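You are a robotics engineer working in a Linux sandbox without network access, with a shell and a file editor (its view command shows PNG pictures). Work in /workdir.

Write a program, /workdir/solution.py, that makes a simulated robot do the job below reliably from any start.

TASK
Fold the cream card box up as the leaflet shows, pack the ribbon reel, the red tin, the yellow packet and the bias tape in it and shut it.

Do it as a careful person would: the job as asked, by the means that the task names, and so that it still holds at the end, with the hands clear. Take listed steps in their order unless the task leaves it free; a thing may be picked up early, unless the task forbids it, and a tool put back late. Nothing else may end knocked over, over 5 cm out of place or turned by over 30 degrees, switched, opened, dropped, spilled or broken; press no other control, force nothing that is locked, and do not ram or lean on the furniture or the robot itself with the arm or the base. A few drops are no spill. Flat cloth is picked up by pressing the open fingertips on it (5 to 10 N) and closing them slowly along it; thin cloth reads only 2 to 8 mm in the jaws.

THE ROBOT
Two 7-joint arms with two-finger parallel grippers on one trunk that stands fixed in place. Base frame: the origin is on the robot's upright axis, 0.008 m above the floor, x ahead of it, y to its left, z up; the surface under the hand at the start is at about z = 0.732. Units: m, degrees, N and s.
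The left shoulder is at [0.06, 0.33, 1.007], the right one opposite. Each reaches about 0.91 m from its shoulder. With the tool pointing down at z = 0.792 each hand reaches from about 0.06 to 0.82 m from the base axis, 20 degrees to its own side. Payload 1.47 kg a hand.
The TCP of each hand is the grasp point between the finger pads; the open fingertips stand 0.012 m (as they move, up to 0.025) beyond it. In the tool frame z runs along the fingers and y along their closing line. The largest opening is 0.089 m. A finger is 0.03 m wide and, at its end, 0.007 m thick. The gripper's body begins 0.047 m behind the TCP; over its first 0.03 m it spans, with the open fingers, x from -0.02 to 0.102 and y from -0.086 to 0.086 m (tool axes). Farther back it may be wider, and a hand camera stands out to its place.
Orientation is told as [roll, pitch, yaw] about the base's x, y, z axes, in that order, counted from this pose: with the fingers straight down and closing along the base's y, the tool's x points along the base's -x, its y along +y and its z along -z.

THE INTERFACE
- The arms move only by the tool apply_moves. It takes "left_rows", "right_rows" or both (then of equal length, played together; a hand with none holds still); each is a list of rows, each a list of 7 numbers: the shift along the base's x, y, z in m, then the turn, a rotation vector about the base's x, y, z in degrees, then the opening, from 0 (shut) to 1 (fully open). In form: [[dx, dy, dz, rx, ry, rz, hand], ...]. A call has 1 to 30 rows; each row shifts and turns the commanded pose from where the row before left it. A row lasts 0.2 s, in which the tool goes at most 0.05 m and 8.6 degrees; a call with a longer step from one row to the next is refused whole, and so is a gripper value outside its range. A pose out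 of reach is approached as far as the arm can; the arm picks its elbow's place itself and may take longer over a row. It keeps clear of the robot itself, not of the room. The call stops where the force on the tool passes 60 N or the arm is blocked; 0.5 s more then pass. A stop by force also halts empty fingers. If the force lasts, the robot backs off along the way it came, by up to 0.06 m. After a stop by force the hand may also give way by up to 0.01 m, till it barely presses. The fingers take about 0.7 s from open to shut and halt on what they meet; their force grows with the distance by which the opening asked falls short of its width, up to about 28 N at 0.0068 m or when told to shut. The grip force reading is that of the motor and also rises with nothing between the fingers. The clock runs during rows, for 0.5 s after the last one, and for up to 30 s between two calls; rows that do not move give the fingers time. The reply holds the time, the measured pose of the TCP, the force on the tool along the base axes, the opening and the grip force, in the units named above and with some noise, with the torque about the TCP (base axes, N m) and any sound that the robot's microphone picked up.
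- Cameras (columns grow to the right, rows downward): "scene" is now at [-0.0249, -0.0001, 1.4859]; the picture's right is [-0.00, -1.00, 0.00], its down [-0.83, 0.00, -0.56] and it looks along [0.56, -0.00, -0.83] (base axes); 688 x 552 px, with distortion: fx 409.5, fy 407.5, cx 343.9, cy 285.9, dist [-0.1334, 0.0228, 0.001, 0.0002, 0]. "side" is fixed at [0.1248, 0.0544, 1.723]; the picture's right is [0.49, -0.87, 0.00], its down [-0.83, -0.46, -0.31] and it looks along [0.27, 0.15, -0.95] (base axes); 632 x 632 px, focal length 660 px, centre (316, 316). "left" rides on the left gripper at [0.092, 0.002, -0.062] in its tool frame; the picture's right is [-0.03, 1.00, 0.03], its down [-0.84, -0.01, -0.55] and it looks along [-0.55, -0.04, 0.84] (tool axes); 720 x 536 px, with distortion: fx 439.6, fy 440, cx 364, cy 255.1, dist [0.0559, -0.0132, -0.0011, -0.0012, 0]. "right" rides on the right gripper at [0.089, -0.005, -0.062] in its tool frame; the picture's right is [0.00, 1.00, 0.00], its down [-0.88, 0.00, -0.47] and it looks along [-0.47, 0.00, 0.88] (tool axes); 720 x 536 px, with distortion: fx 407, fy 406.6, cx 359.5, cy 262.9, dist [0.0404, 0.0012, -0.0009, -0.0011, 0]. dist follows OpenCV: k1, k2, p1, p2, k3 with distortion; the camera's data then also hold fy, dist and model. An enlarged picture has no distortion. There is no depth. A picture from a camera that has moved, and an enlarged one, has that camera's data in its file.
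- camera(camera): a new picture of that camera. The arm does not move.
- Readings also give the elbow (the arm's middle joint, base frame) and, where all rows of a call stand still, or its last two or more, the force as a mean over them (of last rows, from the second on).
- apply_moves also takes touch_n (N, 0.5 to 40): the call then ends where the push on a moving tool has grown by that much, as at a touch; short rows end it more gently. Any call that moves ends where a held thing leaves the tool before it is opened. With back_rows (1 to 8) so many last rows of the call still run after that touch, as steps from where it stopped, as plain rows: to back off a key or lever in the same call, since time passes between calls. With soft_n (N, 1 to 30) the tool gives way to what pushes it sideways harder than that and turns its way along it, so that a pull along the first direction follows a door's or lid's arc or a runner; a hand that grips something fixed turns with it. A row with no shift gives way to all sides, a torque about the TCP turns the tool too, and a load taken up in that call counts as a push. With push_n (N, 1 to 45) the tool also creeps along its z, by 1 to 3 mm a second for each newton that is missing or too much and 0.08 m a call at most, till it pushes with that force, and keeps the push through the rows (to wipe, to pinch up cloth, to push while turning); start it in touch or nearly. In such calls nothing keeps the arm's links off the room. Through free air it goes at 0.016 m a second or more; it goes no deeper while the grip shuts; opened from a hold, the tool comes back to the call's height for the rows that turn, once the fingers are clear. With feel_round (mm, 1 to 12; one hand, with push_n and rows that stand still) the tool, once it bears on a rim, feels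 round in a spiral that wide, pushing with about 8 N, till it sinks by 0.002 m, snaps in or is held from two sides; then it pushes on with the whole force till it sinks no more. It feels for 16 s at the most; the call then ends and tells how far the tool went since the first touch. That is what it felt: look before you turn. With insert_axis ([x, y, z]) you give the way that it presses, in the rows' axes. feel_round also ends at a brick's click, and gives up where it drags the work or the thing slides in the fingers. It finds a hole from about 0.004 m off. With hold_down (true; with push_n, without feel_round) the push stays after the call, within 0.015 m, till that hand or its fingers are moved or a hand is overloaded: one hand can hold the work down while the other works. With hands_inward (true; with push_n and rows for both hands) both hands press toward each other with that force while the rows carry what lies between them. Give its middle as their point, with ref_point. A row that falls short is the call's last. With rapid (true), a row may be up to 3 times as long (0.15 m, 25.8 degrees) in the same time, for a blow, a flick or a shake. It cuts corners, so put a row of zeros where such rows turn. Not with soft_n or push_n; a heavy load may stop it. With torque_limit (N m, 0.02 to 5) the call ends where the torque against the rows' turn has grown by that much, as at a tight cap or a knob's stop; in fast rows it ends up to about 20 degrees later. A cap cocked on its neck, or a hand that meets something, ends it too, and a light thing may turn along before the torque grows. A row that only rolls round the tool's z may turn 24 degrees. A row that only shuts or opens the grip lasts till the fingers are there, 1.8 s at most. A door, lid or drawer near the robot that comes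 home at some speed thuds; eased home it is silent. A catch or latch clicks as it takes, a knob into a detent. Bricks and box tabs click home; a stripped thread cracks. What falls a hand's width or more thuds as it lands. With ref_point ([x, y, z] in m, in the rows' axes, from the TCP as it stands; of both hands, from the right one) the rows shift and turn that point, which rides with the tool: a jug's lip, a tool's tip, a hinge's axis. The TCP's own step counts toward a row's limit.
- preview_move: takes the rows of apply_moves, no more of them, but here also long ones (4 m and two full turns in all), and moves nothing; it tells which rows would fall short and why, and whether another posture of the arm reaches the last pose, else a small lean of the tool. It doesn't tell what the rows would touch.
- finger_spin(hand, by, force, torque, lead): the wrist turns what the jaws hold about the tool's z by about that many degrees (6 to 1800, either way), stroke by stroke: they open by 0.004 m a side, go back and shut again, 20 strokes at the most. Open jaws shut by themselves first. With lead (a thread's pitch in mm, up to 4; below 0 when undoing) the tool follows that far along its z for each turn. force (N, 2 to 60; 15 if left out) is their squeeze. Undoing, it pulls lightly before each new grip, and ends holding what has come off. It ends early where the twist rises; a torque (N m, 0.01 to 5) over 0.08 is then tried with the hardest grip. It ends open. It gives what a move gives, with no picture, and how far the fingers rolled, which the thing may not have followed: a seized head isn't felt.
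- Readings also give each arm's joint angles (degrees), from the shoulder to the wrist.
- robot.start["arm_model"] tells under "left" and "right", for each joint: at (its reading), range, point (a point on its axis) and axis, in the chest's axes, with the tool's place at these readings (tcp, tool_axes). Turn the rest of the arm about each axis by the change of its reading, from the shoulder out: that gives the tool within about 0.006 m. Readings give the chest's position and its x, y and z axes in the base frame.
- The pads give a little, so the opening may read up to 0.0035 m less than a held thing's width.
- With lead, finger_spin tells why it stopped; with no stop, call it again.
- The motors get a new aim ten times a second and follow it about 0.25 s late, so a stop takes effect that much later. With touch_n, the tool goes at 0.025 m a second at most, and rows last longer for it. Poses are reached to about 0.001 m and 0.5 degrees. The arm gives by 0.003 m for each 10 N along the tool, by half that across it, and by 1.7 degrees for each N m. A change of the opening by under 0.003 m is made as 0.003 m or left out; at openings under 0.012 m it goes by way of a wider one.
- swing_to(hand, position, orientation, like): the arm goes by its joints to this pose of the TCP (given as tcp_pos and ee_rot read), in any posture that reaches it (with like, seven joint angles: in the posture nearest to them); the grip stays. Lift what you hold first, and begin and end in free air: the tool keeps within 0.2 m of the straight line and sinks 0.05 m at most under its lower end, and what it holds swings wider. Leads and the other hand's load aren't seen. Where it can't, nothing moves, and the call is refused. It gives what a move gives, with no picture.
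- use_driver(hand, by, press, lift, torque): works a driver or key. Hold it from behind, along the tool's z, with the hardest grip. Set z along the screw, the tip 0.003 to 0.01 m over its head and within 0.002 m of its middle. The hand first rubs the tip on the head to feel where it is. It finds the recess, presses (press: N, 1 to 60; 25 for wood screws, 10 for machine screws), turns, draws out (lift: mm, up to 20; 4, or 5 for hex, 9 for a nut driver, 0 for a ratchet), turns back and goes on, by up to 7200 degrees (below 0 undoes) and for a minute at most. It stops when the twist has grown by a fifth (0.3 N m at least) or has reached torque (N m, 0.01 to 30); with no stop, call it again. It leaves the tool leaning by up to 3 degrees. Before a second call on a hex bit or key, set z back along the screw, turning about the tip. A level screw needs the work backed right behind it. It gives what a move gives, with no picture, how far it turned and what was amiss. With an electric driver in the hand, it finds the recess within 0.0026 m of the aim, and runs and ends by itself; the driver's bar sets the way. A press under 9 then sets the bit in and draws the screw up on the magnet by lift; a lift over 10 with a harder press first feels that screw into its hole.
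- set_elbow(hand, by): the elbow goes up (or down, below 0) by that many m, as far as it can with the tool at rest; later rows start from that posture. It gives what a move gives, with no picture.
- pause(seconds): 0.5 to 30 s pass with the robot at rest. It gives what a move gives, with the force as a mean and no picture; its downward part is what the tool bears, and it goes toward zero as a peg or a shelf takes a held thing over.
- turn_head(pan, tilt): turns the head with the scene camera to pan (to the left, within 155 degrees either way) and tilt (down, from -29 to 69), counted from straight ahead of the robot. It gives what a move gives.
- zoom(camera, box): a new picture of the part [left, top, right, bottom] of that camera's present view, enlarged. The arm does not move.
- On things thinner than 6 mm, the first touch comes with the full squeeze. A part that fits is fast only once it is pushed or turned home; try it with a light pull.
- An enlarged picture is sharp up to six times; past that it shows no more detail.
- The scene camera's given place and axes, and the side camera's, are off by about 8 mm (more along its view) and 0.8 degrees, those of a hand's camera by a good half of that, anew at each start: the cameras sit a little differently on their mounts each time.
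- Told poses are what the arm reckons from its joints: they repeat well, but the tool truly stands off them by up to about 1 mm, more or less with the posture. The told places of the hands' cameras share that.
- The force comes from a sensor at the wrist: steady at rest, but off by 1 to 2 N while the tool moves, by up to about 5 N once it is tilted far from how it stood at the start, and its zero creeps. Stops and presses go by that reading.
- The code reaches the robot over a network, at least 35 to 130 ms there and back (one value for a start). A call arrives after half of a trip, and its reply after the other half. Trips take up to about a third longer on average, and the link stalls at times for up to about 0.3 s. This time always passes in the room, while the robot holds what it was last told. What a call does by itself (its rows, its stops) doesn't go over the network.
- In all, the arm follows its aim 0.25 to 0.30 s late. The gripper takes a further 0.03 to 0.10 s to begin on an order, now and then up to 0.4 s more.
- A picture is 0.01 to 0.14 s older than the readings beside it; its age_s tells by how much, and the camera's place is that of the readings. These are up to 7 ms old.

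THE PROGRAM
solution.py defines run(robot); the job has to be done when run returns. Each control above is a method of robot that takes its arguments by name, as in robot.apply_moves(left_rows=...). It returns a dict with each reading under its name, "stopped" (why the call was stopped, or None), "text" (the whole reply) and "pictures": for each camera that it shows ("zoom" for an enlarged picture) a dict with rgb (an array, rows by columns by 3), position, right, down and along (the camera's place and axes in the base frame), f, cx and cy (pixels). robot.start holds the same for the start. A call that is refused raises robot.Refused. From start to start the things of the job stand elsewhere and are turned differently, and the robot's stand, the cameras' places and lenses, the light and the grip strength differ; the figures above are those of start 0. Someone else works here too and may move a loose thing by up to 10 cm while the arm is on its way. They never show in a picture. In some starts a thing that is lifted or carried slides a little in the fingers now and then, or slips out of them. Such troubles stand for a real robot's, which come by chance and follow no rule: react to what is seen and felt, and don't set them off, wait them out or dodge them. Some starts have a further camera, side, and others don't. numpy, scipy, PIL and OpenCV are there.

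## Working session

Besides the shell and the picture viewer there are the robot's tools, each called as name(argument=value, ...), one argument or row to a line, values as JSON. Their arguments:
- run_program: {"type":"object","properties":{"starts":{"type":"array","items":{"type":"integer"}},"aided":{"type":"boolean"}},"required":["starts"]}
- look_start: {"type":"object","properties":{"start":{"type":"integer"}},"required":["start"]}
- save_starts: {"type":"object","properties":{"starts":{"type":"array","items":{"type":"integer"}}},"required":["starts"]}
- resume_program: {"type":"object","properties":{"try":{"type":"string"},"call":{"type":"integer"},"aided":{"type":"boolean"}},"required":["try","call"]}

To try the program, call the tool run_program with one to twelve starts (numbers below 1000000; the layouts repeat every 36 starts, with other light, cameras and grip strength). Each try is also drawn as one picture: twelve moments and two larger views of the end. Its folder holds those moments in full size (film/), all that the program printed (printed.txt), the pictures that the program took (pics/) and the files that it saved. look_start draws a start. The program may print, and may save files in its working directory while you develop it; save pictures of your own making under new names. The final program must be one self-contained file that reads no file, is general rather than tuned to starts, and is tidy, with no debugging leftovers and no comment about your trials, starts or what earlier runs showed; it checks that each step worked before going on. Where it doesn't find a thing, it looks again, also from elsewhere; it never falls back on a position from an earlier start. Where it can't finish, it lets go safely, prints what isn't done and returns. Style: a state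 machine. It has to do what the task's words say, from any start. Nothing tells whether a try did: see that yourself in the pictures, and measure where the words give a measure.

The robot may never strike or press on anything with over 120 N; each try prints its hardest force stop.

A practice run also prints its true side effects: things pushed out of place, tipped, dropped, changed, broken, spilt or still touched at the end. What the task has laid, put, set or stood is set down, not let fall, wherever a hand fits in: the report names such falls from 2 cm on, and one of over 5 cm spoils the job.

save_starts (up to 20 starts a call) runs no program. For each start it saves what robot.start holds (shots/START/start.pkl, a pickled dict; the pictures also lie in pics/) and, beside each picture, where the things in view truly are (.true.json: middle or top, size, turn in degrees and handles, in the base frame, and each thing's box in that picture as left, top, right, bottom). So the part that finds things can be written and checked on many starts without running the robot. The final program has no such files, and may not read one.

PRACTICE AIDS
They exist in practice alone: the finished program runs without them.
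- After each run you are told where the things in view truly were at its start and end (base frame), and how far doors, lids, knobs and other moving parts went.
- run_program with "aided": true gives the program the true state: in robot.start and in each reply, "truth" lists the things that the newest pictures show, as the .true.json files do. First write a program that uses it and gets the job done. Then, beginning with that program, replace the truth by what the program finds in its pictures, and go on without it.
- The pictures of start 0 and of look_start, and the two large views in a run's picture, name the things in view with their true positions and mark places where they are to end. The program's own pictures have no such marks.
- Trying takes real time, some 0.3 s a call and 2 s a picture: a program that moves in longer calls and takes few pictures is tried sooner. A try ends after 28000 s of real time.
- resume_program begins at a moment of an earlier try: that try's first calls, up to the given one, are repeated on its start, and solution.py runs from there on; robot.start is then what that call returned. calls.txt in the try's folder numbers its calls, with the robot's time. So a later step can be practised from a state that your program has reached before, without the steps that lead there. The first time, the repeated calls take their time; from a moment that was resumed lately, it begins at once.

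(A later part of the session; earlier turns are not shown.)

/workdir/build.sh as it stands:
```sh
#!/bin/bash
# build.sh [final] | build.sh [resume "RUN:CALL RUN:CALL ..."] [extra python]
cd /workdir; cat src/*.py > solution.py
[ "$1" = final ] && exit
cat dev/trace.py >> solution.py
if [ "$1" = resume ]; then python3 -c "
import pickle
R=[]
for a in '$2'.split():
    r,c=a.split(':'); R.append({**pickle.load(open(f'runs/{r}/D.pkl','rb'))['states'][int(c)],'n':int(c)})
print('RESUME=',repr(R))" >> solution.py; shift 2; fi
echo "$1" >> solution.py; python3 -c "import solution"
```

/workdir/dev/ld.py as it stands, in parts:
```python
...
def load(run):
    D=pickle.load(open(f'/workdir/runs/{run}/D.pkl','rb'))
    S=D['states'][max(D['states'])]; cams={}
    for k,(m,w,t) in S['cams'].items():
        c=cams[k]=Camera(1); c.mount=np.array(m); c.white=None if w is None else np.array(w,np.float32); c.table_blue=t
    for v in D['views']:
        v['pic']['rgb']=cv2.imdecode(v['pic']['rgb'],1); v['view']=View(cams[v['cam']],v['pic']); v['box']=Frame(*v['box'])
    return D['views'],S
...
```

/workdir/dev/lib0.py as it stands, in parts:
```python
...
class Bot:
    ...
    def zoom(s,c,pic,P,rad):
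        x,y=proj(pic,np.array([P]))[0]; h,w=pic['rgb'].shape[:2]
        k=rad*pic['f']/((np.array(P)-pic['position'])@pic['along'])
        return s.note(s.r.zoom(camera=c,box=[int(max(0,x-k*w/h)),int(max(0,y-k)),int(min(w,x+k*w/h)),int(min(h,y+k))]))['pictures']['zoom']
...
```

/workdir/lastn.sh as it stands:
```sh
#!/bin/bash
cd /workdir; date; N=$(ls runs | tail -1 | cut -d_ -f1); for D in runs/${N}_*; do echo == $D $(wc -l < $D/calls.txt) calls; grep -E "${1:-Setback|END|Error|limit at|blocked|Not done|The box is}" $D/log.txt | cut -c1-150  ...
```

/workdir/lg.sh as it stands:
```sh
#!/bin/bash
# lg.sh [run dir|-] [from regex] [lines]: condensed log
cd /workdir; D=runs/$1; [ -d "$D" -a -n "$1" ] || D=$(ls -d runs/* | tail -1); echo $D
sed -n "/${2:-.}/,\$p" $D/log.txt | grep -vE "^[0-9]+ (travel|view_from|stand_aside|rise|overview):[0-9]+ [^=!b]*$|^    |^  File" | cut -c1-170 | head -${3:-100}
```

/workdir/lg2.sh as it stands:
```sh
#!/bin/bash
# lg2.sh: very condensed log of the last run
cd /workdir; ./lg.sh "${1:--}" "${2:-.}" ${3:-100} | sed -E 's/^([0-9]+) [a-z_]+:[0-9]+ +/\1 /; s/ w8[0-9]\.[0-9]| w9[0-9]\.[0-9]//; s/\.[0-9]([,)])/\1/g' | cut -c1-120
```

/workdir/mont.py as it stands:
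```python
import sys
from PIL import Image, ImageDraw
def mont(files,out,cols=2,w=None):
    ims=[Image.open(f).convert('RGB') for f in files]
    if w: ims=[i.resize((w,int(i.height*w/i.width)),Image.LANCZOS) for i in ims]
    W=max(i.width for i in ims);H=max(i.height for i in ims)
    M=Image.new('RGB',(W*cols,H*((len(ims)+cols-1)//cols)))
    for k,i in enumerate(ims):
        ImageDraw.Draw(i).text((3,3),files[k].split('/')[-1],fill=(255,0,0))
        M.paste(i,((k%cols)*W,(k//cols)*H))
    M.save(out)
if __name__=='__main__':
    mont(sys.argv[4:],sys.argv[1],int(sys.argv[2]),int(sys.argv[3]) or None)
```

View /workdir/m.png

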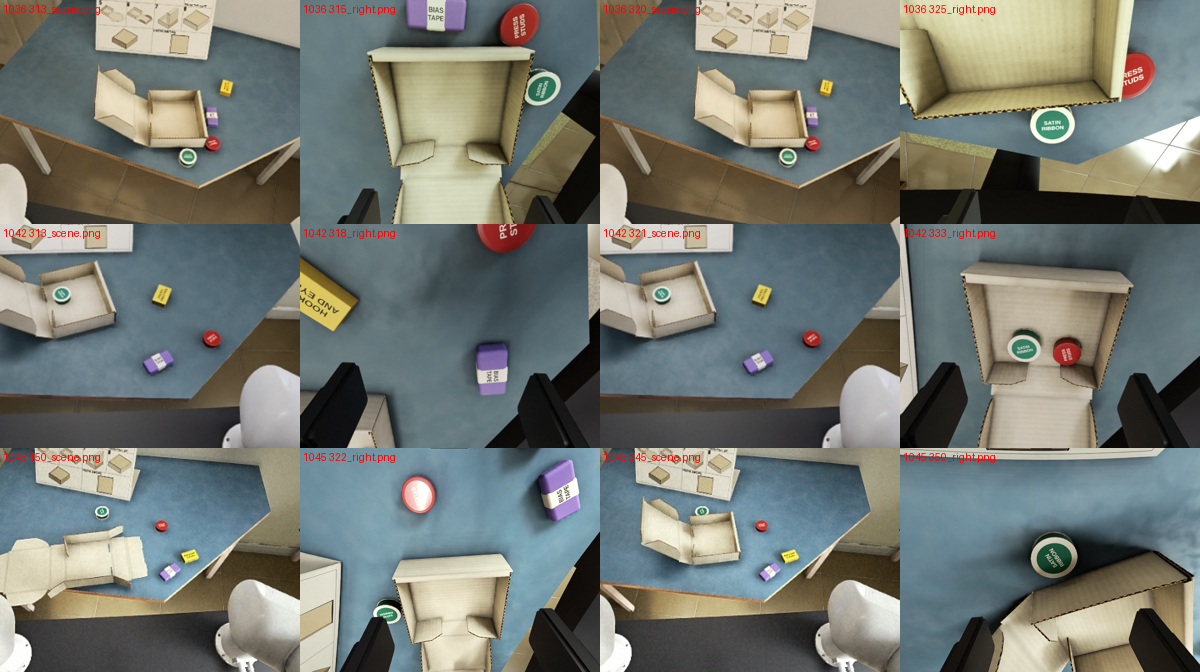

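```bash
cd /workdir && ./build.sh; ls runs/121_start1036/pics | grep png | sed -n '/313/,+6p'; ls runs/121_start1045/pics | grep png | head -20 | tr '\n' ' '; grep -n "def back_ears" -A70 src/f_job.py; sed -n 1,176p src/c_arms.py
```

```text
313_scene.png
315_right.png
320_scene.png
322_right.png
325_right.png
328_right.png
337_right.png
000_left.png 000_right.png 000_scene.png 000_side.png 004_scene.png 005_zoom.png 015_right.png 018_left.png 021_left.png 026_right.png 029_right.png 043_right.png 047_right.png 061_left.png 078_left.png 082_left.png 090_left.png 108_left.png 129_left.png 141_left.png 270:    def back_ears(self):
271-        if RIGHT not in self.seats:
272-            self.pin(RIGHT, -30, 29, watch=130)
273-        self.fold_ears(LEFT, BACK)
274-        self.withdraw(RIGHT, -200)
275-        return State.FRONT_EARS
276-
277-    def front_ears(self):
278-        self.hold_for_front()
279-        self.fold_ears(RIGHT, FRONT)
280-        return State.FRONT_WALL
281-
282-    def fold_ears(self, hand, sv):
283-        for su in (FAR, NEAR):
284-            if self.bench.folds.get(("ear", su, sv), 0) < 80:
285-                self.fold_ear(hand, su, sv)
286-                self.bench.check_fold(("ear", su, sv), 80, hand, 130 * sv)
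287-
288-    def hold_for_front(self):
289-        if LEFT not in self.seats:
290-            self.pin(LEFT, 45, 20, watch=-130)
291-
292-    def front_wall(self):
293-        """Raise the front wall; it is too long to pry, so its last panel is pried first."""
294-        self.hold_for_front()
295-        outward = heading(-90)
296-        pad = Tip(self.box, 0, OPEN, 3 * outward, OPEN / 2)
297-
298-        def at(radius, angle, drop):
299-            return pad.at((0, -81.5 - radius * cos(angle), radius * sin(angle) - drop))
300-
301-        if "inner" not in self.bench.folds:
302-            self.pry(RIGHT, pad, 138 * outward, outward, 54.2, 56)
303-            self.bench.folds["inner"] = 20
304-        else:
305-            self.travel(RIGHT, at(116, 0, -2))
306-        self.arms.move(RIGHT, [at(116, 0, -2)] * 2 + [at(103, a, 12) for a in range(10, 81, 5)], settle=2)
307-        loaded = self.force(RIGHT)
308-        self.arms.move(RIGHT, [at(116, a, 0) for a in (60, 45, 30)], settle=2)
309-        if np.linalg.norm(loaded - self.force(RIGHT)) < 1:
310-            raise Setback("the front wall did not come up")
311-        self.bench.folds.update(front=25, rim=3)
312-        return State.INNER_WALL
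313-
314-    def inner_wall(self):
315-        self.hold_for_front()
316-        if self.bench.folds["inner"] < 45:
317-            self.roll_wall()
318-            self.latch_wall(NEAR)
319-        elif self.arms.clicks < TABS:
320-            self.roll_wall_again()
321-            self.latch_wall(FAR)
322-        self.withdraw(LEFT, 200)
323-        return State.PLACE_TRAY
324-
325-    def low_finger(self, v, height, push=0, press=0, side=NEAR):
326-        """Pose of the open right hand, canted to one side so that its other finger clears the walls."""
327-        finger = Tip(self.box, 9 * side - 90, OPEN, 32 * heading(90 - 81 * side), -48 * side)
328-        return self.against(RIGHT, finger.at((8 * side, v, height)), (0, push, press))
329-
330-    def roll_wall(self):
331-        """Push the front wall upright, fold its rim, and roll its inner part down behind the ears."""
332-        def rolling(edge, rim, inner, lever):
333-            """The fingertip's back or front edge on the inner wall, with the creases at these angles."""
334-            slope, force = rim + inner, CREASE_TORQUE / (lever + 5)
335-            return self.low_finger(-81.5 + 6.7 * sin(rim) + lever * sin(slope) - 1.5 * cos(slope) - 15 * edge,
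336-                                   56.6 + 6.7 * cos(rim) + lever * cos(slope) + 1.5 * sin(slope),
337-                                   -force * cos(slope - 15), force * sin(slope - 15))
338-
339-        self.travel(RIGHT, self.low_finger(-220, 28))
340-        self.arms.move(RIGHT, [self.low_finger(-98 - 90 * cos(a), 3 + 90 * sin(a)) for a in range(20, 71, 10)]


# ---------------------------------------------------------------- the arms

OPEN, SHUT = 88.9, 0.0
UPRIGHT = np.zeros(3)
SHOULDER = {LEFT: np.array([60.0, 330.0, 1007.0]), RIGHT: np.array([60.0, -330.0, 1007.0])}
JOINT_GIVE = np.array([1.3, 0.85, 0.7, 1.15, 2.5, 2.15, 2.0]) * 1e-6
TOOL_GIVE = 0.135
MAX_OFFSET = 35
MAX_TWIST = 158
MAX_ROWS = 30


def tip_length(opening):
    """How far the fingertips stand beyond the TCP; the fingers swing on links."""
    return np.sqrt(55 ** 2 - (opening / 2 - 9) ** 2) - 30


def wrist_twist(hand, position, facing):
    """How far the hand is turned from facing away from its shoulder."""
    return wrap(facing - bearing(position - SHOULDER[hand]))


def allowed_facing(hand, position, facing):
    """The nearest facing that the wrist can take there."""
    twist = wrist_twist(hand, position, facing)
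    return facing - twist + np.clip(twist, -MAX_TWIST, MAX_TWIST)


def within_reach(hand, position, reach):
    """The position, drawn toward the shoulder if it is too far off."""
    arm = (position - SHOULDER[hand]) * (1, 1, 0)
    return position - arm * max(0, 1 - reach / span(arm))


class Pose(namedtuple("Pose", "position facing lean opening")):
    """A TCP pose.  The hand's camera is on the side that it faces; lean is a
    level vector, in degrees, toward which the wrist leans over the fingers."""

    @classmethod
    def from_readings(cls, readings, hand):
        axes = Rotation.from_euler("xyz", readings[hand + "_ee_rot"], degrees=True).as_matrix()
        lean = heading(bearing(axes[:, 2])) * np.degrees(np.arctan2(span(axes[:, 2]), axes[2, 2]))
        facing = bearing(-axes[:, 0] @ turn(np.cross(UP, lean), 1))
        return cls(1000 * np.array(readings[hand + "_tcp_pos"]), facing, lean,
                   1000 * readings[hand + "_width"])

    @property
    def axes(self):
        return turn(np.cross(UP, self.lean), 1) @ turn(UP, self.facing) @ np.diag([1, -1, -1])

    def shifted(self, shift):
        return self._replace(position=self.position + shift)

    def no_lower_than(self, z):
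        return self.shifted(UP * max(0, z - self.position[2]))


class Tip(namedtuple("Tip", "frame facing opening lean aside", defaults=(SHUT, UPRIGHT, 0.0))):
    """A spot level with the fingertips, aside along the closing line, guided in some frame."""

    def at(self, point, **changes):
        tip = self._replace(**changes)
        pose = Pose(tip.frame.point(point), tip.frame.yaw + tip.facing,
                    tip.frame.vector(tip.lean), tip.opening)
        return pose.shifted(-pose.axes @ (0, tip.aside, tip_length(tip.opening)))

    def where(self, pose):
        return self.frame.local(pose.position + pose.axes @ (0, self.aside, tip_length(self.opening)))


class Arms:
    """Moves the hands along lists of poses and keeps track of what was last commanded."""

    def __init__(self, robot):
        self.robot, self.start = robot, robot.start
        self.readings = dict(robot.start)
        self.aim = {hand: self.pose(hand) for hand in HANDS}
        self.carrying = False
        self.clicks = 0

    def call(self, control, **arguments):
        try:
            reply = getattr(self.robot, control)(**arguments)
        except self.robot.Refused as refusal:
            raise Setback(f"{control} was refused: {refusal}") from refusal
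        self.readings.update(reply)
        for hand in HANDS:
            if hand + "_mean force" in reply:
                self.readings[hand + "_force"] = reply[hand + "_mean force"]
        self.clicks += str(reply.get("heard")).count("click")
        return reply

    def pose(self, hand):
        return Pose.from_readings(self.readings, hand)

    def force(self, hand):
        return np.array(self.readings[hand + "_force"])

    def grip(self, hand):
        return self.readings[hand + "_grasp_force"]

    def compliance(self, hand):
        """How far the hand gives way to a force, in mm/N, in the arm's present posture."""
        model = self.start["arm_model"][hand]
        turns = np.subtract(self.readings[hand + "_joint angles"], model["at"])
        frame, origin, joints = np.array(self.start["chest axes"]).T, np.zeros(3), []
        for axis, point, angle in zip(model["axis"], 1000 * np.array(model["point"]), turns):
            pivot = origin + frame @ point
            joints.append((frame @ axis, pivot))
            frame = frame @ turn(axis, angle)
            origin = pivot - frame @ point
        tcp = origin + frame @ model["tcp"] * 1000
        jacobian = np.array([np.cross(axis, tcp - pivot) for axis, pivot in joints])
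        along = self.pose(hand).axes[:, 2]
        return (jacobian.T * JOINT_GIVE) @ jacobian + TOOL_GIVE * (np.eye(3) + np.outer(along, along))

    def against(self, hand, pose, force):
        """What to command so that the hand stands at the pose while that force acts on it."""
        return pose.shifted(-self.compliance(hand) @ force)

    def bear(self, hand, force):
        """Correct the aim of a hand that presses on something, till it feels that force or slides."""
        start = self.pose(hand).position
        for _ in range(5):
            missing = force - self.force(hand)
            if np.linalg.norm(missing) < 2.5 or span(self.pose(hand).position - start) > 1.5:
                return
            goal = self.against(hand, self.aim[hand], at_most(missing, 20))
            offset = goal.position - self.pose(hand).position
            goal = goal.shifted(at_most(offset, MAX_OFFSET) - offset)
            if np.linalg.norm(goal.position - self.aim[hand].position) < 0.3:
                return
            self.move(hand, [goal], pace=5, settle=2)

    def resync(self, hand):
        self.aim[hand] = self.pose(hand)._replace(opening=self.aim[hand].opening)

    def track(self, hand, path, pace, swivel):
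        """One pose for each row; turns go the way round that the wrist allows."""
        poses = [self.aim[hand]]
        for goal in path:
            start = poses[-1]
            shift, tilt = goal.position - start.position, goal.lean - start.lean
            spin = wrap(goal.facing - start.facing)
            if abs(spin) > 30:
                twist = (wrist_twist(hand, goal.position, goal.facing)
                         - wrist_twist(hand, start.position, start.facing))
                spin = twist + wrap(spin - twist)
            rows = max(np.linalg.norm(shift) / pace, np.hypot(spin, span(tilt)) / swivel)
            for share in np.linspace(0, 1, max(1, int(np.ceil(rows - 1e-6))) + 1)[1:]:
                poses.append(Pose(start.position + share * shift, start.facing + share * spin,
                                  start.lean + share * tilt, goal.opening))
        return poses[1:]

    def rows(self, hand, poses):
        return [[*((b.position - a.position) / 1000).tolist(),
                 *Rotation.from_matrix(b.axes @ a.axes.T).as_rotvec(degrees=True).tolist(),
                 float(np.clip(b.opening / OPEN, 0, 1))]
                for a, b in zip([self.aim[hand]] + poses, poses)]

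    def move_both(self, paths, pace=40, swivel=8, settle=0, **options):
        """Play the hands' paths together, then stand for some rows.  True if a touch ended it."""
        tracks = {hand: self.track(hand, path, pace, swivel) for hand, path in paths.items()}
        count = max(map(len, tracks.values())) + settle
        tracks = {hand: track + track[-1:] * (count - len(track)) for hand, track in tracks.items()}
        rows = {hand + "_rows": self.rows(hand, track[:MAX_ROWS]) for hand, track in tracks.items()}
        reply = self.call("apply_moves", **rows, **options)
        stop = re.search(r"stopped in row (\d+)", reply["text"])
        played = min(count, int(stop[1]) if stop else MAX_ROWS)
        self.aim.update({hand: track[played - 1] for hand, track in tracks.items()})
        if reply["stopped"]:
            if self.take_stop(reply, list(paths)):
                return True
            played = min(played, count - 1)
```

run_program(
  starts=[1036,1045],
  aided=true,
)

```text
start 1036: the program ran to its end; ended at 810 s after 390 calls; force stops 0; side effects: none; picture: runs/122_start1036/film.png
truly, at the start (base frame, m): cream card box middle [0.602, 0.215, 0.739], turned -11.0 degrees; ribbon reel middle [0.366, -0.017, 0.748], turned -81.0 degrees; cream card box inside top [0.602, 0.216, 0.74], turned -11.0 degrees; red tin middle [0.468, -0.032, 0.746], turned -63.0 degrees; yellow packet middle [0.649, -0.203, 0.746], turned -12.0 degrees; bias tape middle [0.519, -0.153, 0.747], turned -174.0 degrees; cream card box left front ear middle [0.47, 0.131, 0.739], turned to -0.0 degrees (shut 90.0, open 0.0); cream card box left side middle [0.491, 0.236, 0.739], turned to -0.0 degrees (shut 90.0, open 0.0); cream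 card box front wall middle [0.581, 0.108, 0.739], turned to -0.0 degrees (shut 90.0, open 0.0); cream card box wall top middle [0.575, 0.079, 0.739], turned to -0.0 degrees (shut 90.0, open 0.0); cream card box inner wall middle [0.57, 0.05, 0.739], turned to -0.0 degrees (shut 90.0, open 0.0); cream card box left back ear middle [0.511, 0.342, 0.739], turned to 0.0 degrees (shut 90.0, open 0.0); cream card box back wall middle [0.622, 0.321, 0.739], turned to -0.0 degrees (shut 90.0, open 0.0); cream card box right front ear middle [0.692, 0.088, 0.739], turned to -0.0 degrees (shut 90.0, open 0.0); cream card box right side middle [0.713, 0.193, 0.739], turned to -0.0 degrees (shut 90.0, open 0.0); cream card box left lid wing middle [0.542, 0.445, 0.739], turned to 0.0 degrees (shut 90.0, open 0.0)
truly, at the end (base frame, m): cream card box middle [0.484, 0.022, 0.739], turned 10.0 degrees; ribbon reel middle [0.507, 0.057, 0.751], turned -161.0 degrees; cream card box inside top [0.483, 0.024, 0.74], turned 10.0 degrees; red tin middle [0.441, 0.054, 0.749], turned -84.0 degrees; yellow packet middle [0.525, -0.002, 0.749], turned -80.0 degrees; bias tape middle [0.449, -0.011, 0.75], turned 100.0 degrees
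truly, parts that move: cream card box left front ear turns from 90 (shut) to 0 (open) degrees: -0 at the start, -33.8 to 172 on the way, 89.6 at the end; cream card box left side turns from 90 (shut) to 0 (open) degrees: -0 at the start, -0 to 148.2 on the way, 89.4 at the end; cream card box front wall turns from 90 (shut) to 0 (open) degrees: -0 at the start, -0 to 90.6 on the way, 89.5 at the end; cream card box wall top turns from 90 (shut) to 0 (open) degrees: -0 at the start, -0 to 88 on the way, 84.9 at the end; cream card box inner wall turns from 90 (shut) to 0 (open) degrees: -0 at the start, -0 to 124.2 on the way, 94.3 at the end; cream card box left back ear turns from 90 (shut) to 0 (open) degrees: 0 at the start, -33.8 to 171.2 on the way, 89.4 at the end; cream card box back wall turns from 90 (shut) to 0 (open) degrees: -0 at the start, -0.1 to 90.6 on the way, 87.2 at the end; cream card box right front ear turns from 90 (shut) to 0 (open) degrees: -0 at the start, -30.2 to 172 on the way, 89.6 at the end

start 1045: the program ran to its end; ended at 748 s after 366 calls; force stops 0; side effects: none; picture: runs/122_start1045/film.png
truly, at the start (base frame, m): cream card box middle [0.367, 0.105, 0.736], turned -10.0 degrees; ribbon reel middle [0.571, 0.061, 0.744], turned 15.0 degrees; cream card box inside top [0.367, 0.107, 0.737], turned -10.0 degrees; red tin middle [0.493, -0.163, 0.743], turned 102.0 degrees; yellow packet middle [0.285, -0.112, 0.742], turned -165.0 degrees; bias tape middle [0.363, -0.152, 0.743], turned -47.0 degrees; cream card box right back ear middle [0.497, 0.192, 0.736], turned to 0.0 degrees (shut 90.0, open 0.0); cream card box right lid wing middle [0.504, 0.299, 0.736], turned to 0.0 degrees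 (shut 90.0, open 0.0); cream card box back wall middle [0.385, 0.212, 0.736], turned to -0.0 degrees (shut 90.0, open 0.0); cream card box lid middle [0.403, 0.313, 0.736], turned to 0.0 degrees (shut 90.0, open 0.0); cream card box right side middle [0.479, 0.086, 0.736], turned to -0.0 degrees (shut 90.0, open 0.0); cream card box right front ear middle [0.46, -0.02, 0.736], turned to -0.0 degrees (shut 90.0, open 0.0); cream card box lid flap middle [0.419, 0.41, 0.736], turned to 0.0 degrees (shut 90.0, open 0.0); cream card box inner wall middle [0.339, -0.06, 0.736], turned to -0.0 degrees (shut 90.0, open 0.0); leaflet middle [0.788, 0.12, 0.867], turned -108.0 degrees; cream card box wall top middle [0.344, -0.031, 0.736], turned to -0.0 degrees (shut 90.0, open 0.0)
truly, at the end (base frame, m): cream card box middle [0.441, 0.018, 0.736], turned 5.0 degrees; ribbon reel middle [0.47, 0.056, 0.747], turned -70.0 degrees; cream card box inside top [0.44, 0.02, 0.737], turned 5.0 degrees; red tin middle [0.402, 0.054, 0.746], turned 92.0 degrees; yellow packet middle [0.481, -0.008, 0.745], turned 95.0 degrees; bias tape middle [0.404, -0.01, 0.746], turned -85.0 degrees
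truly, parts that move: cream card box right back ear turns from 90 (shut) to 0 (open) degrees: 0 at the start, -50.3 to 172 on the way, 89.5 at the end; cream card box right lid wing turns from 90 (shut) to 0 (open) degrees: 0 at the start, 0 to 152.5 on the way, 89.3 at the end; cream card box back wall turns from 90 (shut) to 0 (open) degrees: -0 at the start, -0.1 to 90.6 on the way, 87 at the end; cream card box lid turns from 90 (shut) to 0 (open) degrees: 0 at the start, -0.1 to 93.4 on the way, 93.4 at the end; cream card box right side turns from 90 (shut) to 0 (open) degrees: -0 at the start, -0 to 152.4 on the way, 91.1 at the end; cream card box right front ear turns from 90 (shut) to 0 (open) degrees: -0 at the start, -50.3 to 172 on the way, 89.6 at the end; cream card box lid flap turns from 90 (shut) to 0 (open) degrees: 0 at the start, 0 to 110 on the way, 86.4 at the end; cream card box inner wall turns from 90 (shut) to 0 (open) degrees: -0 at the start, -0 to 135.9 on the way, 99.3 at the end
```

```bash
cd /workdir && cp bak/final_v2.py solution.py; ./lastn.sh; grep -E "sight_box|^==" runs/122_start1036/log.txt | cut -c1-100 | tail -32; python3 mont.py m.png 2 640 runs/121_start1036/pics/{315,322}_right.png runs/121_start1045/pics/{129,141}_left.png; sed -n '105,135p' runs/121_start1045/calls.txt | tr '\n' ';'
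```

```text
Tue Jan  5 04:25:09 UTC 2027
== runs/122_start1036 390 calls
      1 Setback in packing the items: the bias tape is not in the fingers.
      1 The box is folded, packed and shut.
      1 END Sr=89 Sl=89 EFr=90 EFl=90 EBr=89 EBl=89 F=90 T=85 I=94 B=87 L=93 Wr=92 Wl=90 Fl=87
== runs/122_start1045 366 calls
      1 The box is folded, packed and shut.
      1 END Sr=91 Sl=90 EFr=90 EFl=90 EBr=90 EBl=90 F=90 T=80 I=99 B=87 L=93 Wr=89 Wl=91 Fl=86
  # sight_box 512.1,140.8,737.6,5.7 n123 share 0.63 doubt 0.8 err(-1.2,-0.7,0.3)
  # sight_box 510.9,140.9,737.6,5.6 n130 share 0.71 doubt 0.8 err(-0.0,-0.9,0.4)
== front_wall call 152 t 319.0
== inner_wall call 163 t 343.4
== place_tray call 181 t 392.8
  # sight_box 511.4,140.8,737.6,5.8 n155 share 0.99 doubt 1.1 err(-0.5,-0.8,0.2)
  # sight_box 480.5,20.5,737.6,10.0 n145 share 0.92 doubt 1.0 err(-0.5,-0.4,-0.0)
== wings call 191 t 413.8
  # sight_box 479.6,20.8,737.6,9.9 n199 share 0.80 doubt 0.8 err(0.2,-0.8,0.1)
  # sight_box 480.1,21.0,737.6,9.9 n213 share 0.82 doubt 0.8 err(-0.2,-0.9,0.1)
  # sight_box 480.8,20.9,737.6,10.5 n207 share 0.81 doubt 0.8 err(0.0,-0.9,0.5)
  # sight_box 479.6,20.3,737.6,9.8 n204 share 0.78 doubt 0.8 err(0.3,-0.3,0.2)
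== flap call 232 t 501.9
  # sight_box 480.4,21.0,737.6,9.8 n190 share 0.73 doubt 0.8 err(0.4,-1.1,0.2)
  # sight_box 480.8,21.4,737.6,9.7 n190 share 0.75 doubt 0.8 err(0.1,-0.4,0.3)
== back_wall call 255 t 541.1
  # sight_box 482.4,21.5,737.6,9.7 n151 share 0.87 doubt 1.1 err(-1.4,-0.2,0.3)
== pack call 278 t 602.4
  # sight_box 481.5,22.0,737.6,9.8 n154 share 0.88 doubt 0.9 err(-0.5,0.1,0.2)
== pack call 293 t 630.6
  # sight_box 481.4,22.4,737.6,9.8 n155 share 0.89 doubt 0.8 err(0.7,0.5,0.2)
== pack call 308 t 655.2
  # sight_box 481.6,22.5,737.6,9.8 n155 share 0.88 doubt 0.8 err(0.4,0.4,0.2)
== pack call 323 t 681.1
  # sight_box 482.8,22.9,737.6,9.8 n156 share 0.90 doubt 0.8 err(-0.7,0.2,0.2)
  # sight_box 481.8,20.0,737.6,9.9 n484 share 0.99 doubt 2.3 err(0.7,2.9,0.1)
== pack call 347 t 720.2
  # sight_box 482.6,22.9,737.6,9.8 n157 share 0.90 doubt 0.8 err(-0.6,0.2,0.2)
== pack call 363 t 749.3
  # sight_box 483.0,23.4,737.6,9.8 n159 share 0.91 doubt 0.8 err(0.1,0.6,0.2)
== shut call 365 t 751.0
  # sight_box 483.4,23.2,737.6,9.9 n151 share 0.93 doubt 1.0 err(-0.2,0.8,0.1)
105 208.9 s apply_moves;106 212.9 s apply_moves;107 216.7 s apply_moves;108 223.8 s apply_moves;109 227.4 s apply_moves;110 228.8 s apply_moves;111 230.6 s apply_moves;112 231.4 s apply_moves;113 231.5 s camera;114 233.8 s apply_moves;115 234.8 s apply_moves;116 237.0 s apply_moves;117 239.0 s apply_moves;118 242.0 s apply_moves;119 246.0 s swing_to;120 249.7 s swing_to;121 249.8 s camera;122 252.5 s apply_moves;123 252.6 s camera;124 256.9 s apply_moves;125 258.5 s apply_moves;126 260.1 s apply_moves;127 261.7 s apply_moves;128 263.1 s apply_moves;129 263.3 s camera;130 265.4 s apply_moves;131 269.3 s apply_moves;132 273.3 s apply_moves;133 277.9 s apply_moves;134 281.0 s apply_moves;135 282.1 s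 pause;
```

View /workdir/m.png

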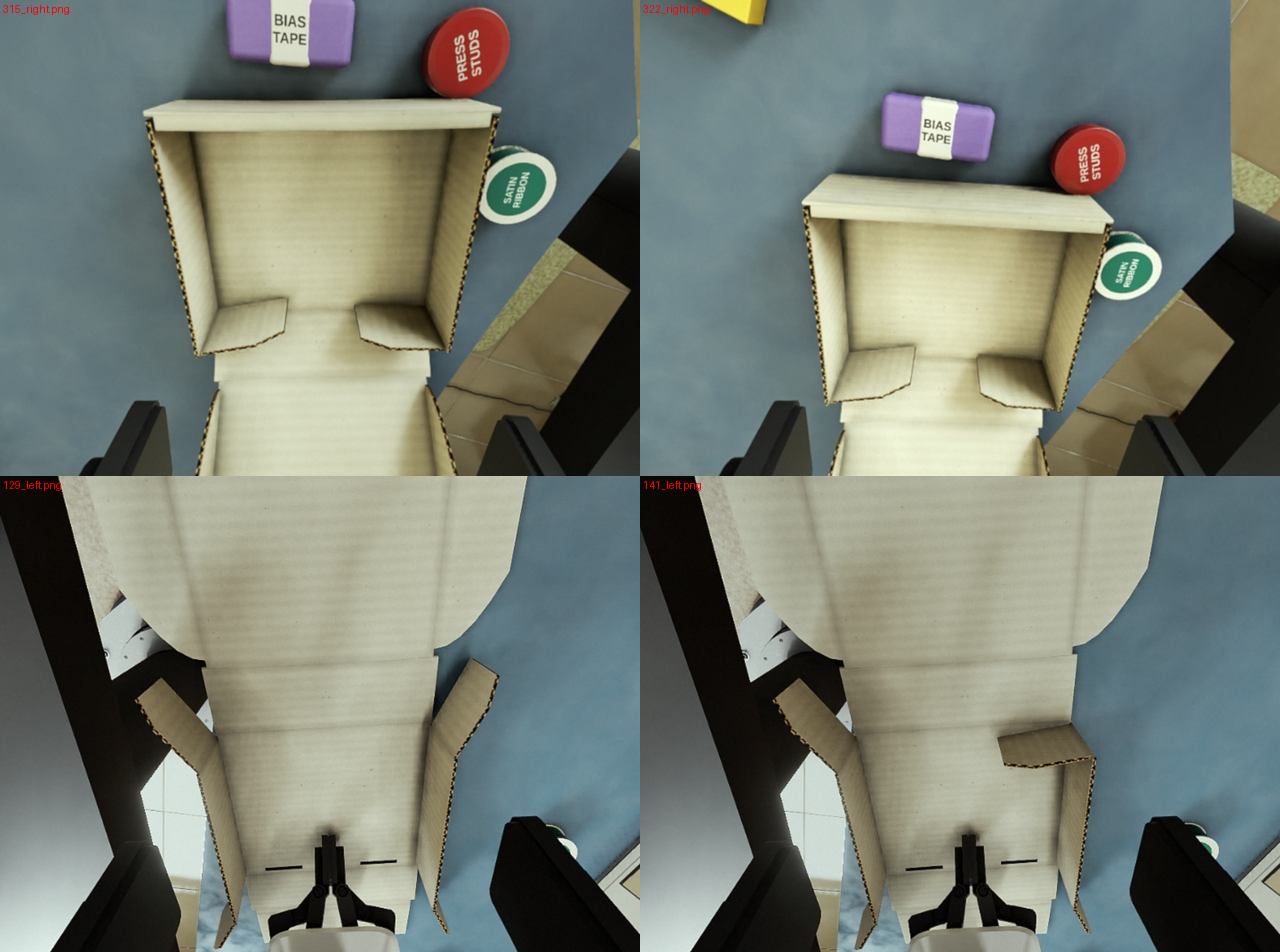

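```bash
cd /workdir && cat > dev/slide.py <<'E'
import sys,glob,json,numpy as np
# camera positions of the hand pictures round the back wall step (they follow the believed box place)
for d in sorted(sum((glob.glob(f'/workdir/runs/{r}_start*') for r in sys.argv[1:]),[])):
    P=sorted(glob.glob(d+'/pics/*.json')); P=[p for p in P if 'true' not in p]
    S=[i for i,p in enumerate(P) if 'scene' in p and int(p.split('/')[-1][:3])>240]
    i=S[0]
    def pos(p):
        j=json.load(open(p)); return np.array(j['position'])*1000,np.degrees(np.arctan2(j['right'][1],j['right'][0]))
    a,ya=pos(P[i-1]); b,yb=pos(P[-2])
    print(d[-13:],P[i-1][-14:],P[-2][-14:],np.round(b-a),round((yb-ya+180)%360-180,1))
E
python3 dev/slide.py 115 116 117 121 122; ls runs/121_start1036/pics | grep png | tr '\n' ' '; ./lg2.sh 122_start1036 "== back_wall" 24
```

```text
115_start1000 291_right.json 382_right.json [ 2. -2.  0.] -0.2
115_start1001 281_right.json 396_right.json [ 5.  3. -1.] -0.2
115_start1002 279_right.json 404_right.json [4. 2. 1.] 0.1
115_start1003 262_right.json 355_right.json [4. 5. 1.] -0.2
115_start1004 278_right.json 416_right.json [ 5. -9. -0.] -0.2
115_start1005 301_right.json 390_right.json [8. 4. 1.] 0.1
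115_start1006 244_right.json 337_right.json [-32. -51.  -0.] -7.2
115_start1007 297_right.json 387_right.json [ 5. -0. -0.] 0.3
115_start1008 290_right.json 380_right.json [2. 2. 0.] -0.2
115_start1009 289_right.json 379_right.json [-0. -0.  1.] -0.0
115_start1010 281_right.json 390_right.json [ 4.  2. -1.] 0.5
115_start1011 278_right.json 369_right.json [ 2.  5. -0.] -0.1
116_start1012 293_right.json 385_right.json [4. 3. 0.] 0.2
116_start1013 276_right.json 381_right.json [ 2. -0.  0.] -0.2
116_start1014 274_right.json 365_right.json [0. 1. 0.] -0.3
116_start1015 256_right.json 347_right.json [ 1. -1.  0.] -0.0
116_start1016 263_right.json 377_right.json [4. 3. 0.] 0.4
116_start1017 266_right.json 357_right.json [ 2.  4. -1.] 0.1
116_start1018 293_right.json 385_right.json [ 3.  1. -1.] 0.1
116_start1019 281_right.json 372_right.json [ 8.  1. -0.] -0.0
116_start1020 265_right.json 357_right.json [ 5.  4. -0.] 0.4
116_start1021 308_right.json 446_right.json [0. 1. 1.] 0.1
116_start1022 290_right.json 381_right.json [ 2. -0. -0.] 0.1
116_start1023 282_right.json 402_right.json [ 3.  3. -1.] 0.3
117_start1024 295_right.json 425_right.json [3. 1. 1.] -0.3
117_start1025 301_right.json 391_right.json [ 1. -1. -1.] -0.0
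117_start1026 319_right.json 407_right.json [ 2.  2. -0.] 0.1
117_start1027 259_right.json 350_right.json [ 3.  2. -1.] 0.5
117_start1028 291_right.json 407_right.json [1. 1. 1.] 0.0
117_start1029 299_right.json 390_right.json [7. 1. 1.] 0.8
117_start1030 245_right.json 342_right.json [3. 2. 0.] 0.1
117_start1031 281_right.json 421_right.json [ 17. -73.   1.] -0.3
117_start1032 296_right.json 393_right.json [ 3.  1. -0.] 0.1
117_start1033 307_right.json 399_right.json [3. 2. 0.] 0.4
117_start1034 272_right.json 380_right.json [ 3.  3. -0.] -0.3
117_start1035 301_right.json 397_right.json [5. 2. 0.] 0.5
121_start1036 290_right.json 402_right.json [ 20. -46.  -0.] 4.7
121_start1037 289_right.json 379_right.json [ 2. -0. -0.] 0.3
121_start1038 282_right.json 393_right.json [ 4. -1.  1.] -0.5
121_start1039 256_right.json 348_right.json [ 3.  2. -0.] 0.4
121_start1040 276_right.json 386_right.json [ 2.  2. -0.] 0.2
121_start1041 314_right.json 404_right.json [6. 1. 0.] 0.6
121_start1042 247_right.json 368_right.json [ 5.  3. -1.] 0.4
121_start1043 296_right.json 387_right.json [ 3.  3. -0.] 0.1
121_start1044 289_right.json 381_right.json [ 5.  2. -0.] 0.1
121_start1045 322_right.json 411_right.json [1. 1. 0.] 0.2
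121_start1046 278_right.json 369_right.json [ 0. -1. -1.] -0.1
121_start1047 276_right.json 367_right.json [ 3.  2. -0.] 0.2
122_start1036 302_right.json 417_right.json [ 2.  1. -0.] 0.1
122_start1045 298_right.json 389_right.json [1. 1. 1.] 0.0
000_left.png 000_right.png 000_scene.png 000_side.png 004_scene.png 005_zoom.png 014_right.png 017_left.png 020_left.png 025_right.png 028_right.png 042_right.png 046_right.png 059_left.png 077_left.png 080_left.png 089_left.png 107_left.png 125_left.png 139_left.png 150_left.png 155_right.png 161_right.png 173_right.png 183_right.png 217_right.png 224_right.png 226_left.png 233_left.png 249_left.png 266_left.png 269_left.png 275_left.png 290_right.png 313_scene.png 315_right.png 320_scene.png 322_right.png 325_right.png 328_right.png 337_right.png 341_right.png 344_right.png 353_right.png 356_right.png 359_right.png 369_right.png 372_right.png 375_right.png 385_right.png 388_right.png 391_right.png 400_right.png 402_right.png 426_right.png runs/122_start1036
== back_wall call 255 t 541.1
  # sight_box 482,21,737,9.7 n151 share 0.87 doubt 1.1 err(-1,-0,0)
258 r(0,-30,107) w0.0 F(0,0,-0) box(-1,-0,0,0)
260 r(-0,-30,9) w0.0 F(-4,-0,20)
261 r(-0,-30,9) w0.0 F(-1,0,35)
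264 l(-0,287,19) w3.0 F(0,0,0) L=2 Fl=88
265 l(-0,167,205) w3.0 F(-0,-3,-8) L=8 Fl=44 box(-1,0,0,2)
266 l(0,259,121) w3.0 F(-1,-2,-1) L=3 Fl=58 box(-1,1,0,0)
267 l(0,260,122) w50.0 F(-0,0,0) L=1 Fl=49
268 l(0,260,188) w49.6 F(-0,0,0) Fl=47
271 l(-0,143,166) w0.0 F(-0,1,-0) L=9
272 l(0,26,150) w0.0 F(-0,0,0) L=34
273 l(-0,264,133) w0.0 F(-0,0,0) L=14
274 r(-0,-30,9) w0.0 F(-0,0,2) box(-1,0,0,0)
276 swing_to B=41
  # lid 39 13.0
== pack call 278 t 602.4
  # sight_box 481,22,737,9.8 n154 share 0.88 doubt 0.9 err(-0,0,0)
  # items  reel(-133,-87|49x49 e2)
  # items  reel(-134,-88|50x50 e3) tin(-91,-162|45x45 e1)
286 camera
  # items  reel(-134,-89|50x50 e3) tin(-90,-161|45x45 e3)
287 r(-134,-87,34) w73.6 F(0,0,-0)
288 r(-134,-88,8) w73.6 F(-0,0,-0)
```

```bash
cd /workdir; awk '$2>520 && $2<625' runs/121_start1036/calls.txt | tr '\n' ';'; echo; echo; awk '$2>520 && $2<625' runs/122_start1036/calls.txt | tr '\n' ';'; echo; ls runs/121_start1036 runs/121_start1036/film; cat runs/115_start1006/printed.txt
```

```text
240 521.7 s apply_moves;241 523.6 s apply_moves;242 526.5 s apply_moves;243 527.5 s apply_moves;244 529.8 s apply_moves;245 532.6 s apply_moves;246 534.3 s apply_moves;247 534.4 s camera;248 536.6 s apply_moves;249 538.2 s apply_moves;250 540.1 s apply_moves;251 541.8 s apply_moves;252 543.6 s apply_moves;253 545.5 s apply_moves;254 549.9 s apply_moves;255 556.1 s apply_moves;256 558.8 s apply_moves;257 560.2 s apply_moves;258 561.4 s apply_moves;259 565.1 s apply_moves;260 567.4 s apply_moves;261 574.0 s apply_moves;262 579.2 s apply_moves;263 583.3 s apply_moves;264 585.4 s apply_moves;265 587.6 s apply_moves;266 591.0 s swing_to;267 594.2 s swing_to;268 594.3 s camera;269 598.3 s apply_moves;270 598.4 s camera;271 599.4 s apply_moves;272 600.8 s apply_moves;273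 602.7 s swing_to;274 604.8 s swing_to;275 604.9 s camera;276 608.7 s apply_moves;277 608.8 s camera;278 612.4 s apply_moves;279 613.3 s apply_moves;280 613.4 s camera;281 614.9 s apply_moves;282 616.2 s apply_moves;283 616.3 s camera;284 617.5 s apply_moves;285 619.1 s apply_moves;286 621.4 s apply_moves;

244 520.2 s apply_moves;245 521.9 s apply_moves;246 523.5 s apply_moves;247 525.3 s apply_moves;248 526.6 s apply_moves;249 529.8 s apply_moves;250 531.2 s apply_moves;251 534.1 s apply_moves;252 535.2 s apply_moves;253 537.4 s apply_moves;254 540.3 s apply_moves;255 541.1 s apply_moves;256 542.8 s apply_moves;257 542.9 s camera;258 545.1 s apply_moves;259 546.8 s apply_moves;260 548.6 s apply_moves;261 550.3 s apply_moves;262 552.2 s apply_moves;263 554.1 s apply_moves;264 558.4 s apply_moves;265 564.7 s apply_moves;266 567.4 s apply_moves;267 568.8 s apply_moves;268 569.9 s apply_moves;269 573.5 s apply_moves;270 575.8 s apply_moves;271 582.5 s apply_moves;272 587.7 s apply_moves;273 591.8 s apply_moves;274 593.8 s apply_moves;275 596.1 s apply_moves;276 599.3 s swing_to;277 602.4 s swing_to;278 602.5 s camera;279 606.5 s apply_moves;280 606.6 s camera;281 610.5 s apply_moves;282 611.5 s apply_moves;283 611.6 s camera;284 613.1 s apply_moves;285 614.4 s apply_moves;286 614.5 s camera;287 615.6 s apply_moves;288 617.3 s apply_moves;289 619.6 s apply_moves;290 623.6 s apply_moves;
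runs/121_start1036:
calls.txt
film
film.png
pics
printed.txt
solution.py

runs/121_start1036/film:
00_0s.png
01_37s.png
02_61s.png
03_97s.png
04_140s.png
05_210s.png
06_261s.png
07_369s.png
08_512s.png
09_637s.png
10_707s.png
11_790s.png
The box is folded, packed and shut.
```

```bash
cd /workdir && cat > dev/peek.py <<'E'
def run(robot):
    s=robot.start
    for l in s['text'].split('\n'):
        if any(k in l for k in('tcp_pos','_force','width','stopped','heard','reach')) and 'grasp' not in l: print(l[:200])
    robot.zoom(camera='scene',box=[180,130,500,390]); robot.camera(camera='right')
E
cp dev/peek.py solution.py
```

```text
(no output)
```

resume_program(
  try="121_start1036",
  call=262,
  aided=true,
)

```text
start 1036: the program ran to its end; ended at 580 s after 2 calls; force stops 0; side effects: notions box is still touched; notions box lid is still touched; picture: runs/123_start1036/film.png
truly, at the start (base frame, m): cream card box middle [0.602, 0.215, 0.739], turned -11.0 degrees; ribbon reel middle [0.366, -0.017, 0.748], turned -81.0 degrees; cream card box inside top [0.602, 0.216, 0.74], turned -11.0 degrees; red tin middle [0.468, -0.032, 0.746], turned -63.0 degrees; yellow packet middle [0.649, -0.203, 0.746], turned -12.0 degrees; bias tape middle [0.519, -0.153, 0.747], turned -174.0 degrees; cream card box left front ear middle [0.47, 0.131, 0.739], turned to -0.0 degrees (shut 90.0, open 0.0); cream card box left side middle [0.491, 0.236, 0.739], turned to -0.0 degrees (shut 90.0, open 0.0); cream card box front wall middle [0.581, 0.108, 0.739], turned to -0.0 degrees (shut 90.0, open 0.0); cream card box wall top middle [0.575, 0.079, 0.739], turned to -0.0 degrees (shut 90.0, open 0.0); cream card box inner wall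 middle [0.57, 0.05, 0.739], turned to -0.0 degrees (shut 90.0, open 0.0); cream card box left back ear middle [0.511, 0.342, 0.739], turned to 0.0 degrees (shut 90.0, open 0.0); cream card box back wall middle [0.622, 0.321, 0.739], turned to -0.0 degrees (shut 90.0, open 0.0); cream card box right front ear middle [0.692, 0.088, 0.739], turned to -0.0 degrees (shut 90.0, open 0.0); cream card box right side middle [0.713, 0.193, 0.739], turned to -0.0 degrees (shut 90.0, open 0.0); cream card box left lid wing middle [0.542, 0.445, 0.739], turned to 0.0 degrees (shut 90.0, open 0.0)
truly, at the end (base frame, m): cream card box middle [0.482, 0.012, 0.739], turned 5.0 degrees; ribbon reel middle [0.363, -0.087, 0.748], turned -81.0 degrees; cream card box inside top [0.482, 0.014, 0.74], turned 5.0 degrees; red tin middle [0.42, -0.155, 0.746], turned -63.0 degrees; yellow packet middle [0.649, -0.203, 0.746], turned -12.0 degrees; bias tape middle [0.519, -0.153, 0.747], turned -174.0 degrees; cream card box inner wall middle [0.488, -0.062, 0.766], turned to 94.5 degrees (shut 90.0, open 0.0); cream card box front wall middle [0.489, -0.069, 0.766], turned to 89.5 degrees (shut 90.0, open 0.0); cream card box wall top middle [0.488, -0.066, 0.792], turned to 84.7 degrees (shut 90.0, open 0.0); cream card box lid middle [0.478, 0.05, 0.855], turned to 33.6 degrees (shut 90.0, open 0.0); cream card box lid flap middle [0.484, -0.014, 0.922], turned to 47.4 degrees (shut 90.0, open 0.0); cream card box left front ear middle [0.431, -0.071, 0.766], turned to 89.6 degrees (shut 90.0, open 0.0); cream card box right front ear middle [0.546, -0.061, 0.766], turned to 89.6 degrees (shut 90.0, open 0.0); cream card box left side middle [0.395, 0.005, 0.766], turned to 89.0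 degrees (shut 90.0, open 0.0); cream card box right side middle [0.568, 0.02, 0.766], turned to 89.0 degrees (shut 90.0, open 0.0); cream card box left lid wing middle [0.399, 0.025, 0.847], turned to 92.1 degrees (shut 90.0, open 0.0)
truly, parts that move: cream card box left front ear turns from 90 (shut) to 0 (open) degrees: -0 at the start, -28.3 to 172 on the way, 89.6 at the end; cream card box left side turns from 90 (shut) to 0 (open) degrees: -0 at the start, -0 to 147 on the way, 89 at the end; cream card box front wall turns from 90 (shut) to 0 (open) degrees: -0 at the start, -0 to 90.6 on the way, 89.5 at the end; cream card box wall top turns from 90 (shut) to 0 (open) degrees: -0 at the start, -0 to 87.5 on the way, 84.7 at the end; cream card box inner wall turns from 90 (shut) to 0 (open) degrees: -0 at the start, -0 to 117.4 on the way, 94.5 at the end; cream card box left back ear turns from 90 (shut) to 0 (open) degrees: 0 at the start, -28.2 to 172 on the way, 92.5 at the end; cream card box back wall turns from 90 (shut) to 0 (open) degrees: -0 at the start, -0.1 to -0 on the way, -0 at the end; cream card box right front ear turns from 90 (shut) to 0 (open) degrees: -0 at the start, -32.5 to 170.2 on the way, 89.6 at the end
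left_tcp_pos: [0.4778, 0.0497, 0.9093]
left_force: [-0.4, 0.8, 1.0]
left_width: 0.0
right_tcp_pos: [0.4836, -0.0289, 0.7693]
right_force: [-0.7, 2.0, 35.6]
right_width: 0.0
```

```bash
cd /workdir && grep -n "def withdraw" -A8 src/f_job.py; grep -n "def stand_aside" -A22 src/c_arms.py; grep -n "withdraw(" src/f_job.py
```

```text
151:    def withdraw(self, hand, v):
152-        self.unload(hand)
153-        self.travel(hand, Tip(self.box, FACING[hand]).at((0, v, CLEAR_HEIGHT)))
154-
155-    # ------------------------------------------------------------ folding
156-
157-    def pry(self, hand, pad, hinge, outward, length, angle):
158-        """Push a pad on a flat panel's edge, toward its crease, and swing it up by friction.
159-
222:    def stand_aside(self, hand):
223-        """Swing the hand beside its shoulder, out of the head's view and with the elbow up."""
224-        side = np.sign(SHOULDER[hand][1])
225-        self.call("swing_to", hand=hand, position=[0.28, 0.47 * side, 1.02],
226-                  orientation=[0, 0, -90 * side], like=[-33, -44, 0, 145, 0, 79, 57])
227-        self.resync(hand)
151:    def withdraw(self, hand, v):
253:            self.withdraw(RIGHT, -200)
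261:        self.withdraw(RIGHT, -200)
274:        self.withdraw(RIGHT, -200)
322:        self.withdraw(LEFT, 200)
416:        self.withdraw(RIGHT, -100)
427:        self.withdraw(RIGHT, -100)
```

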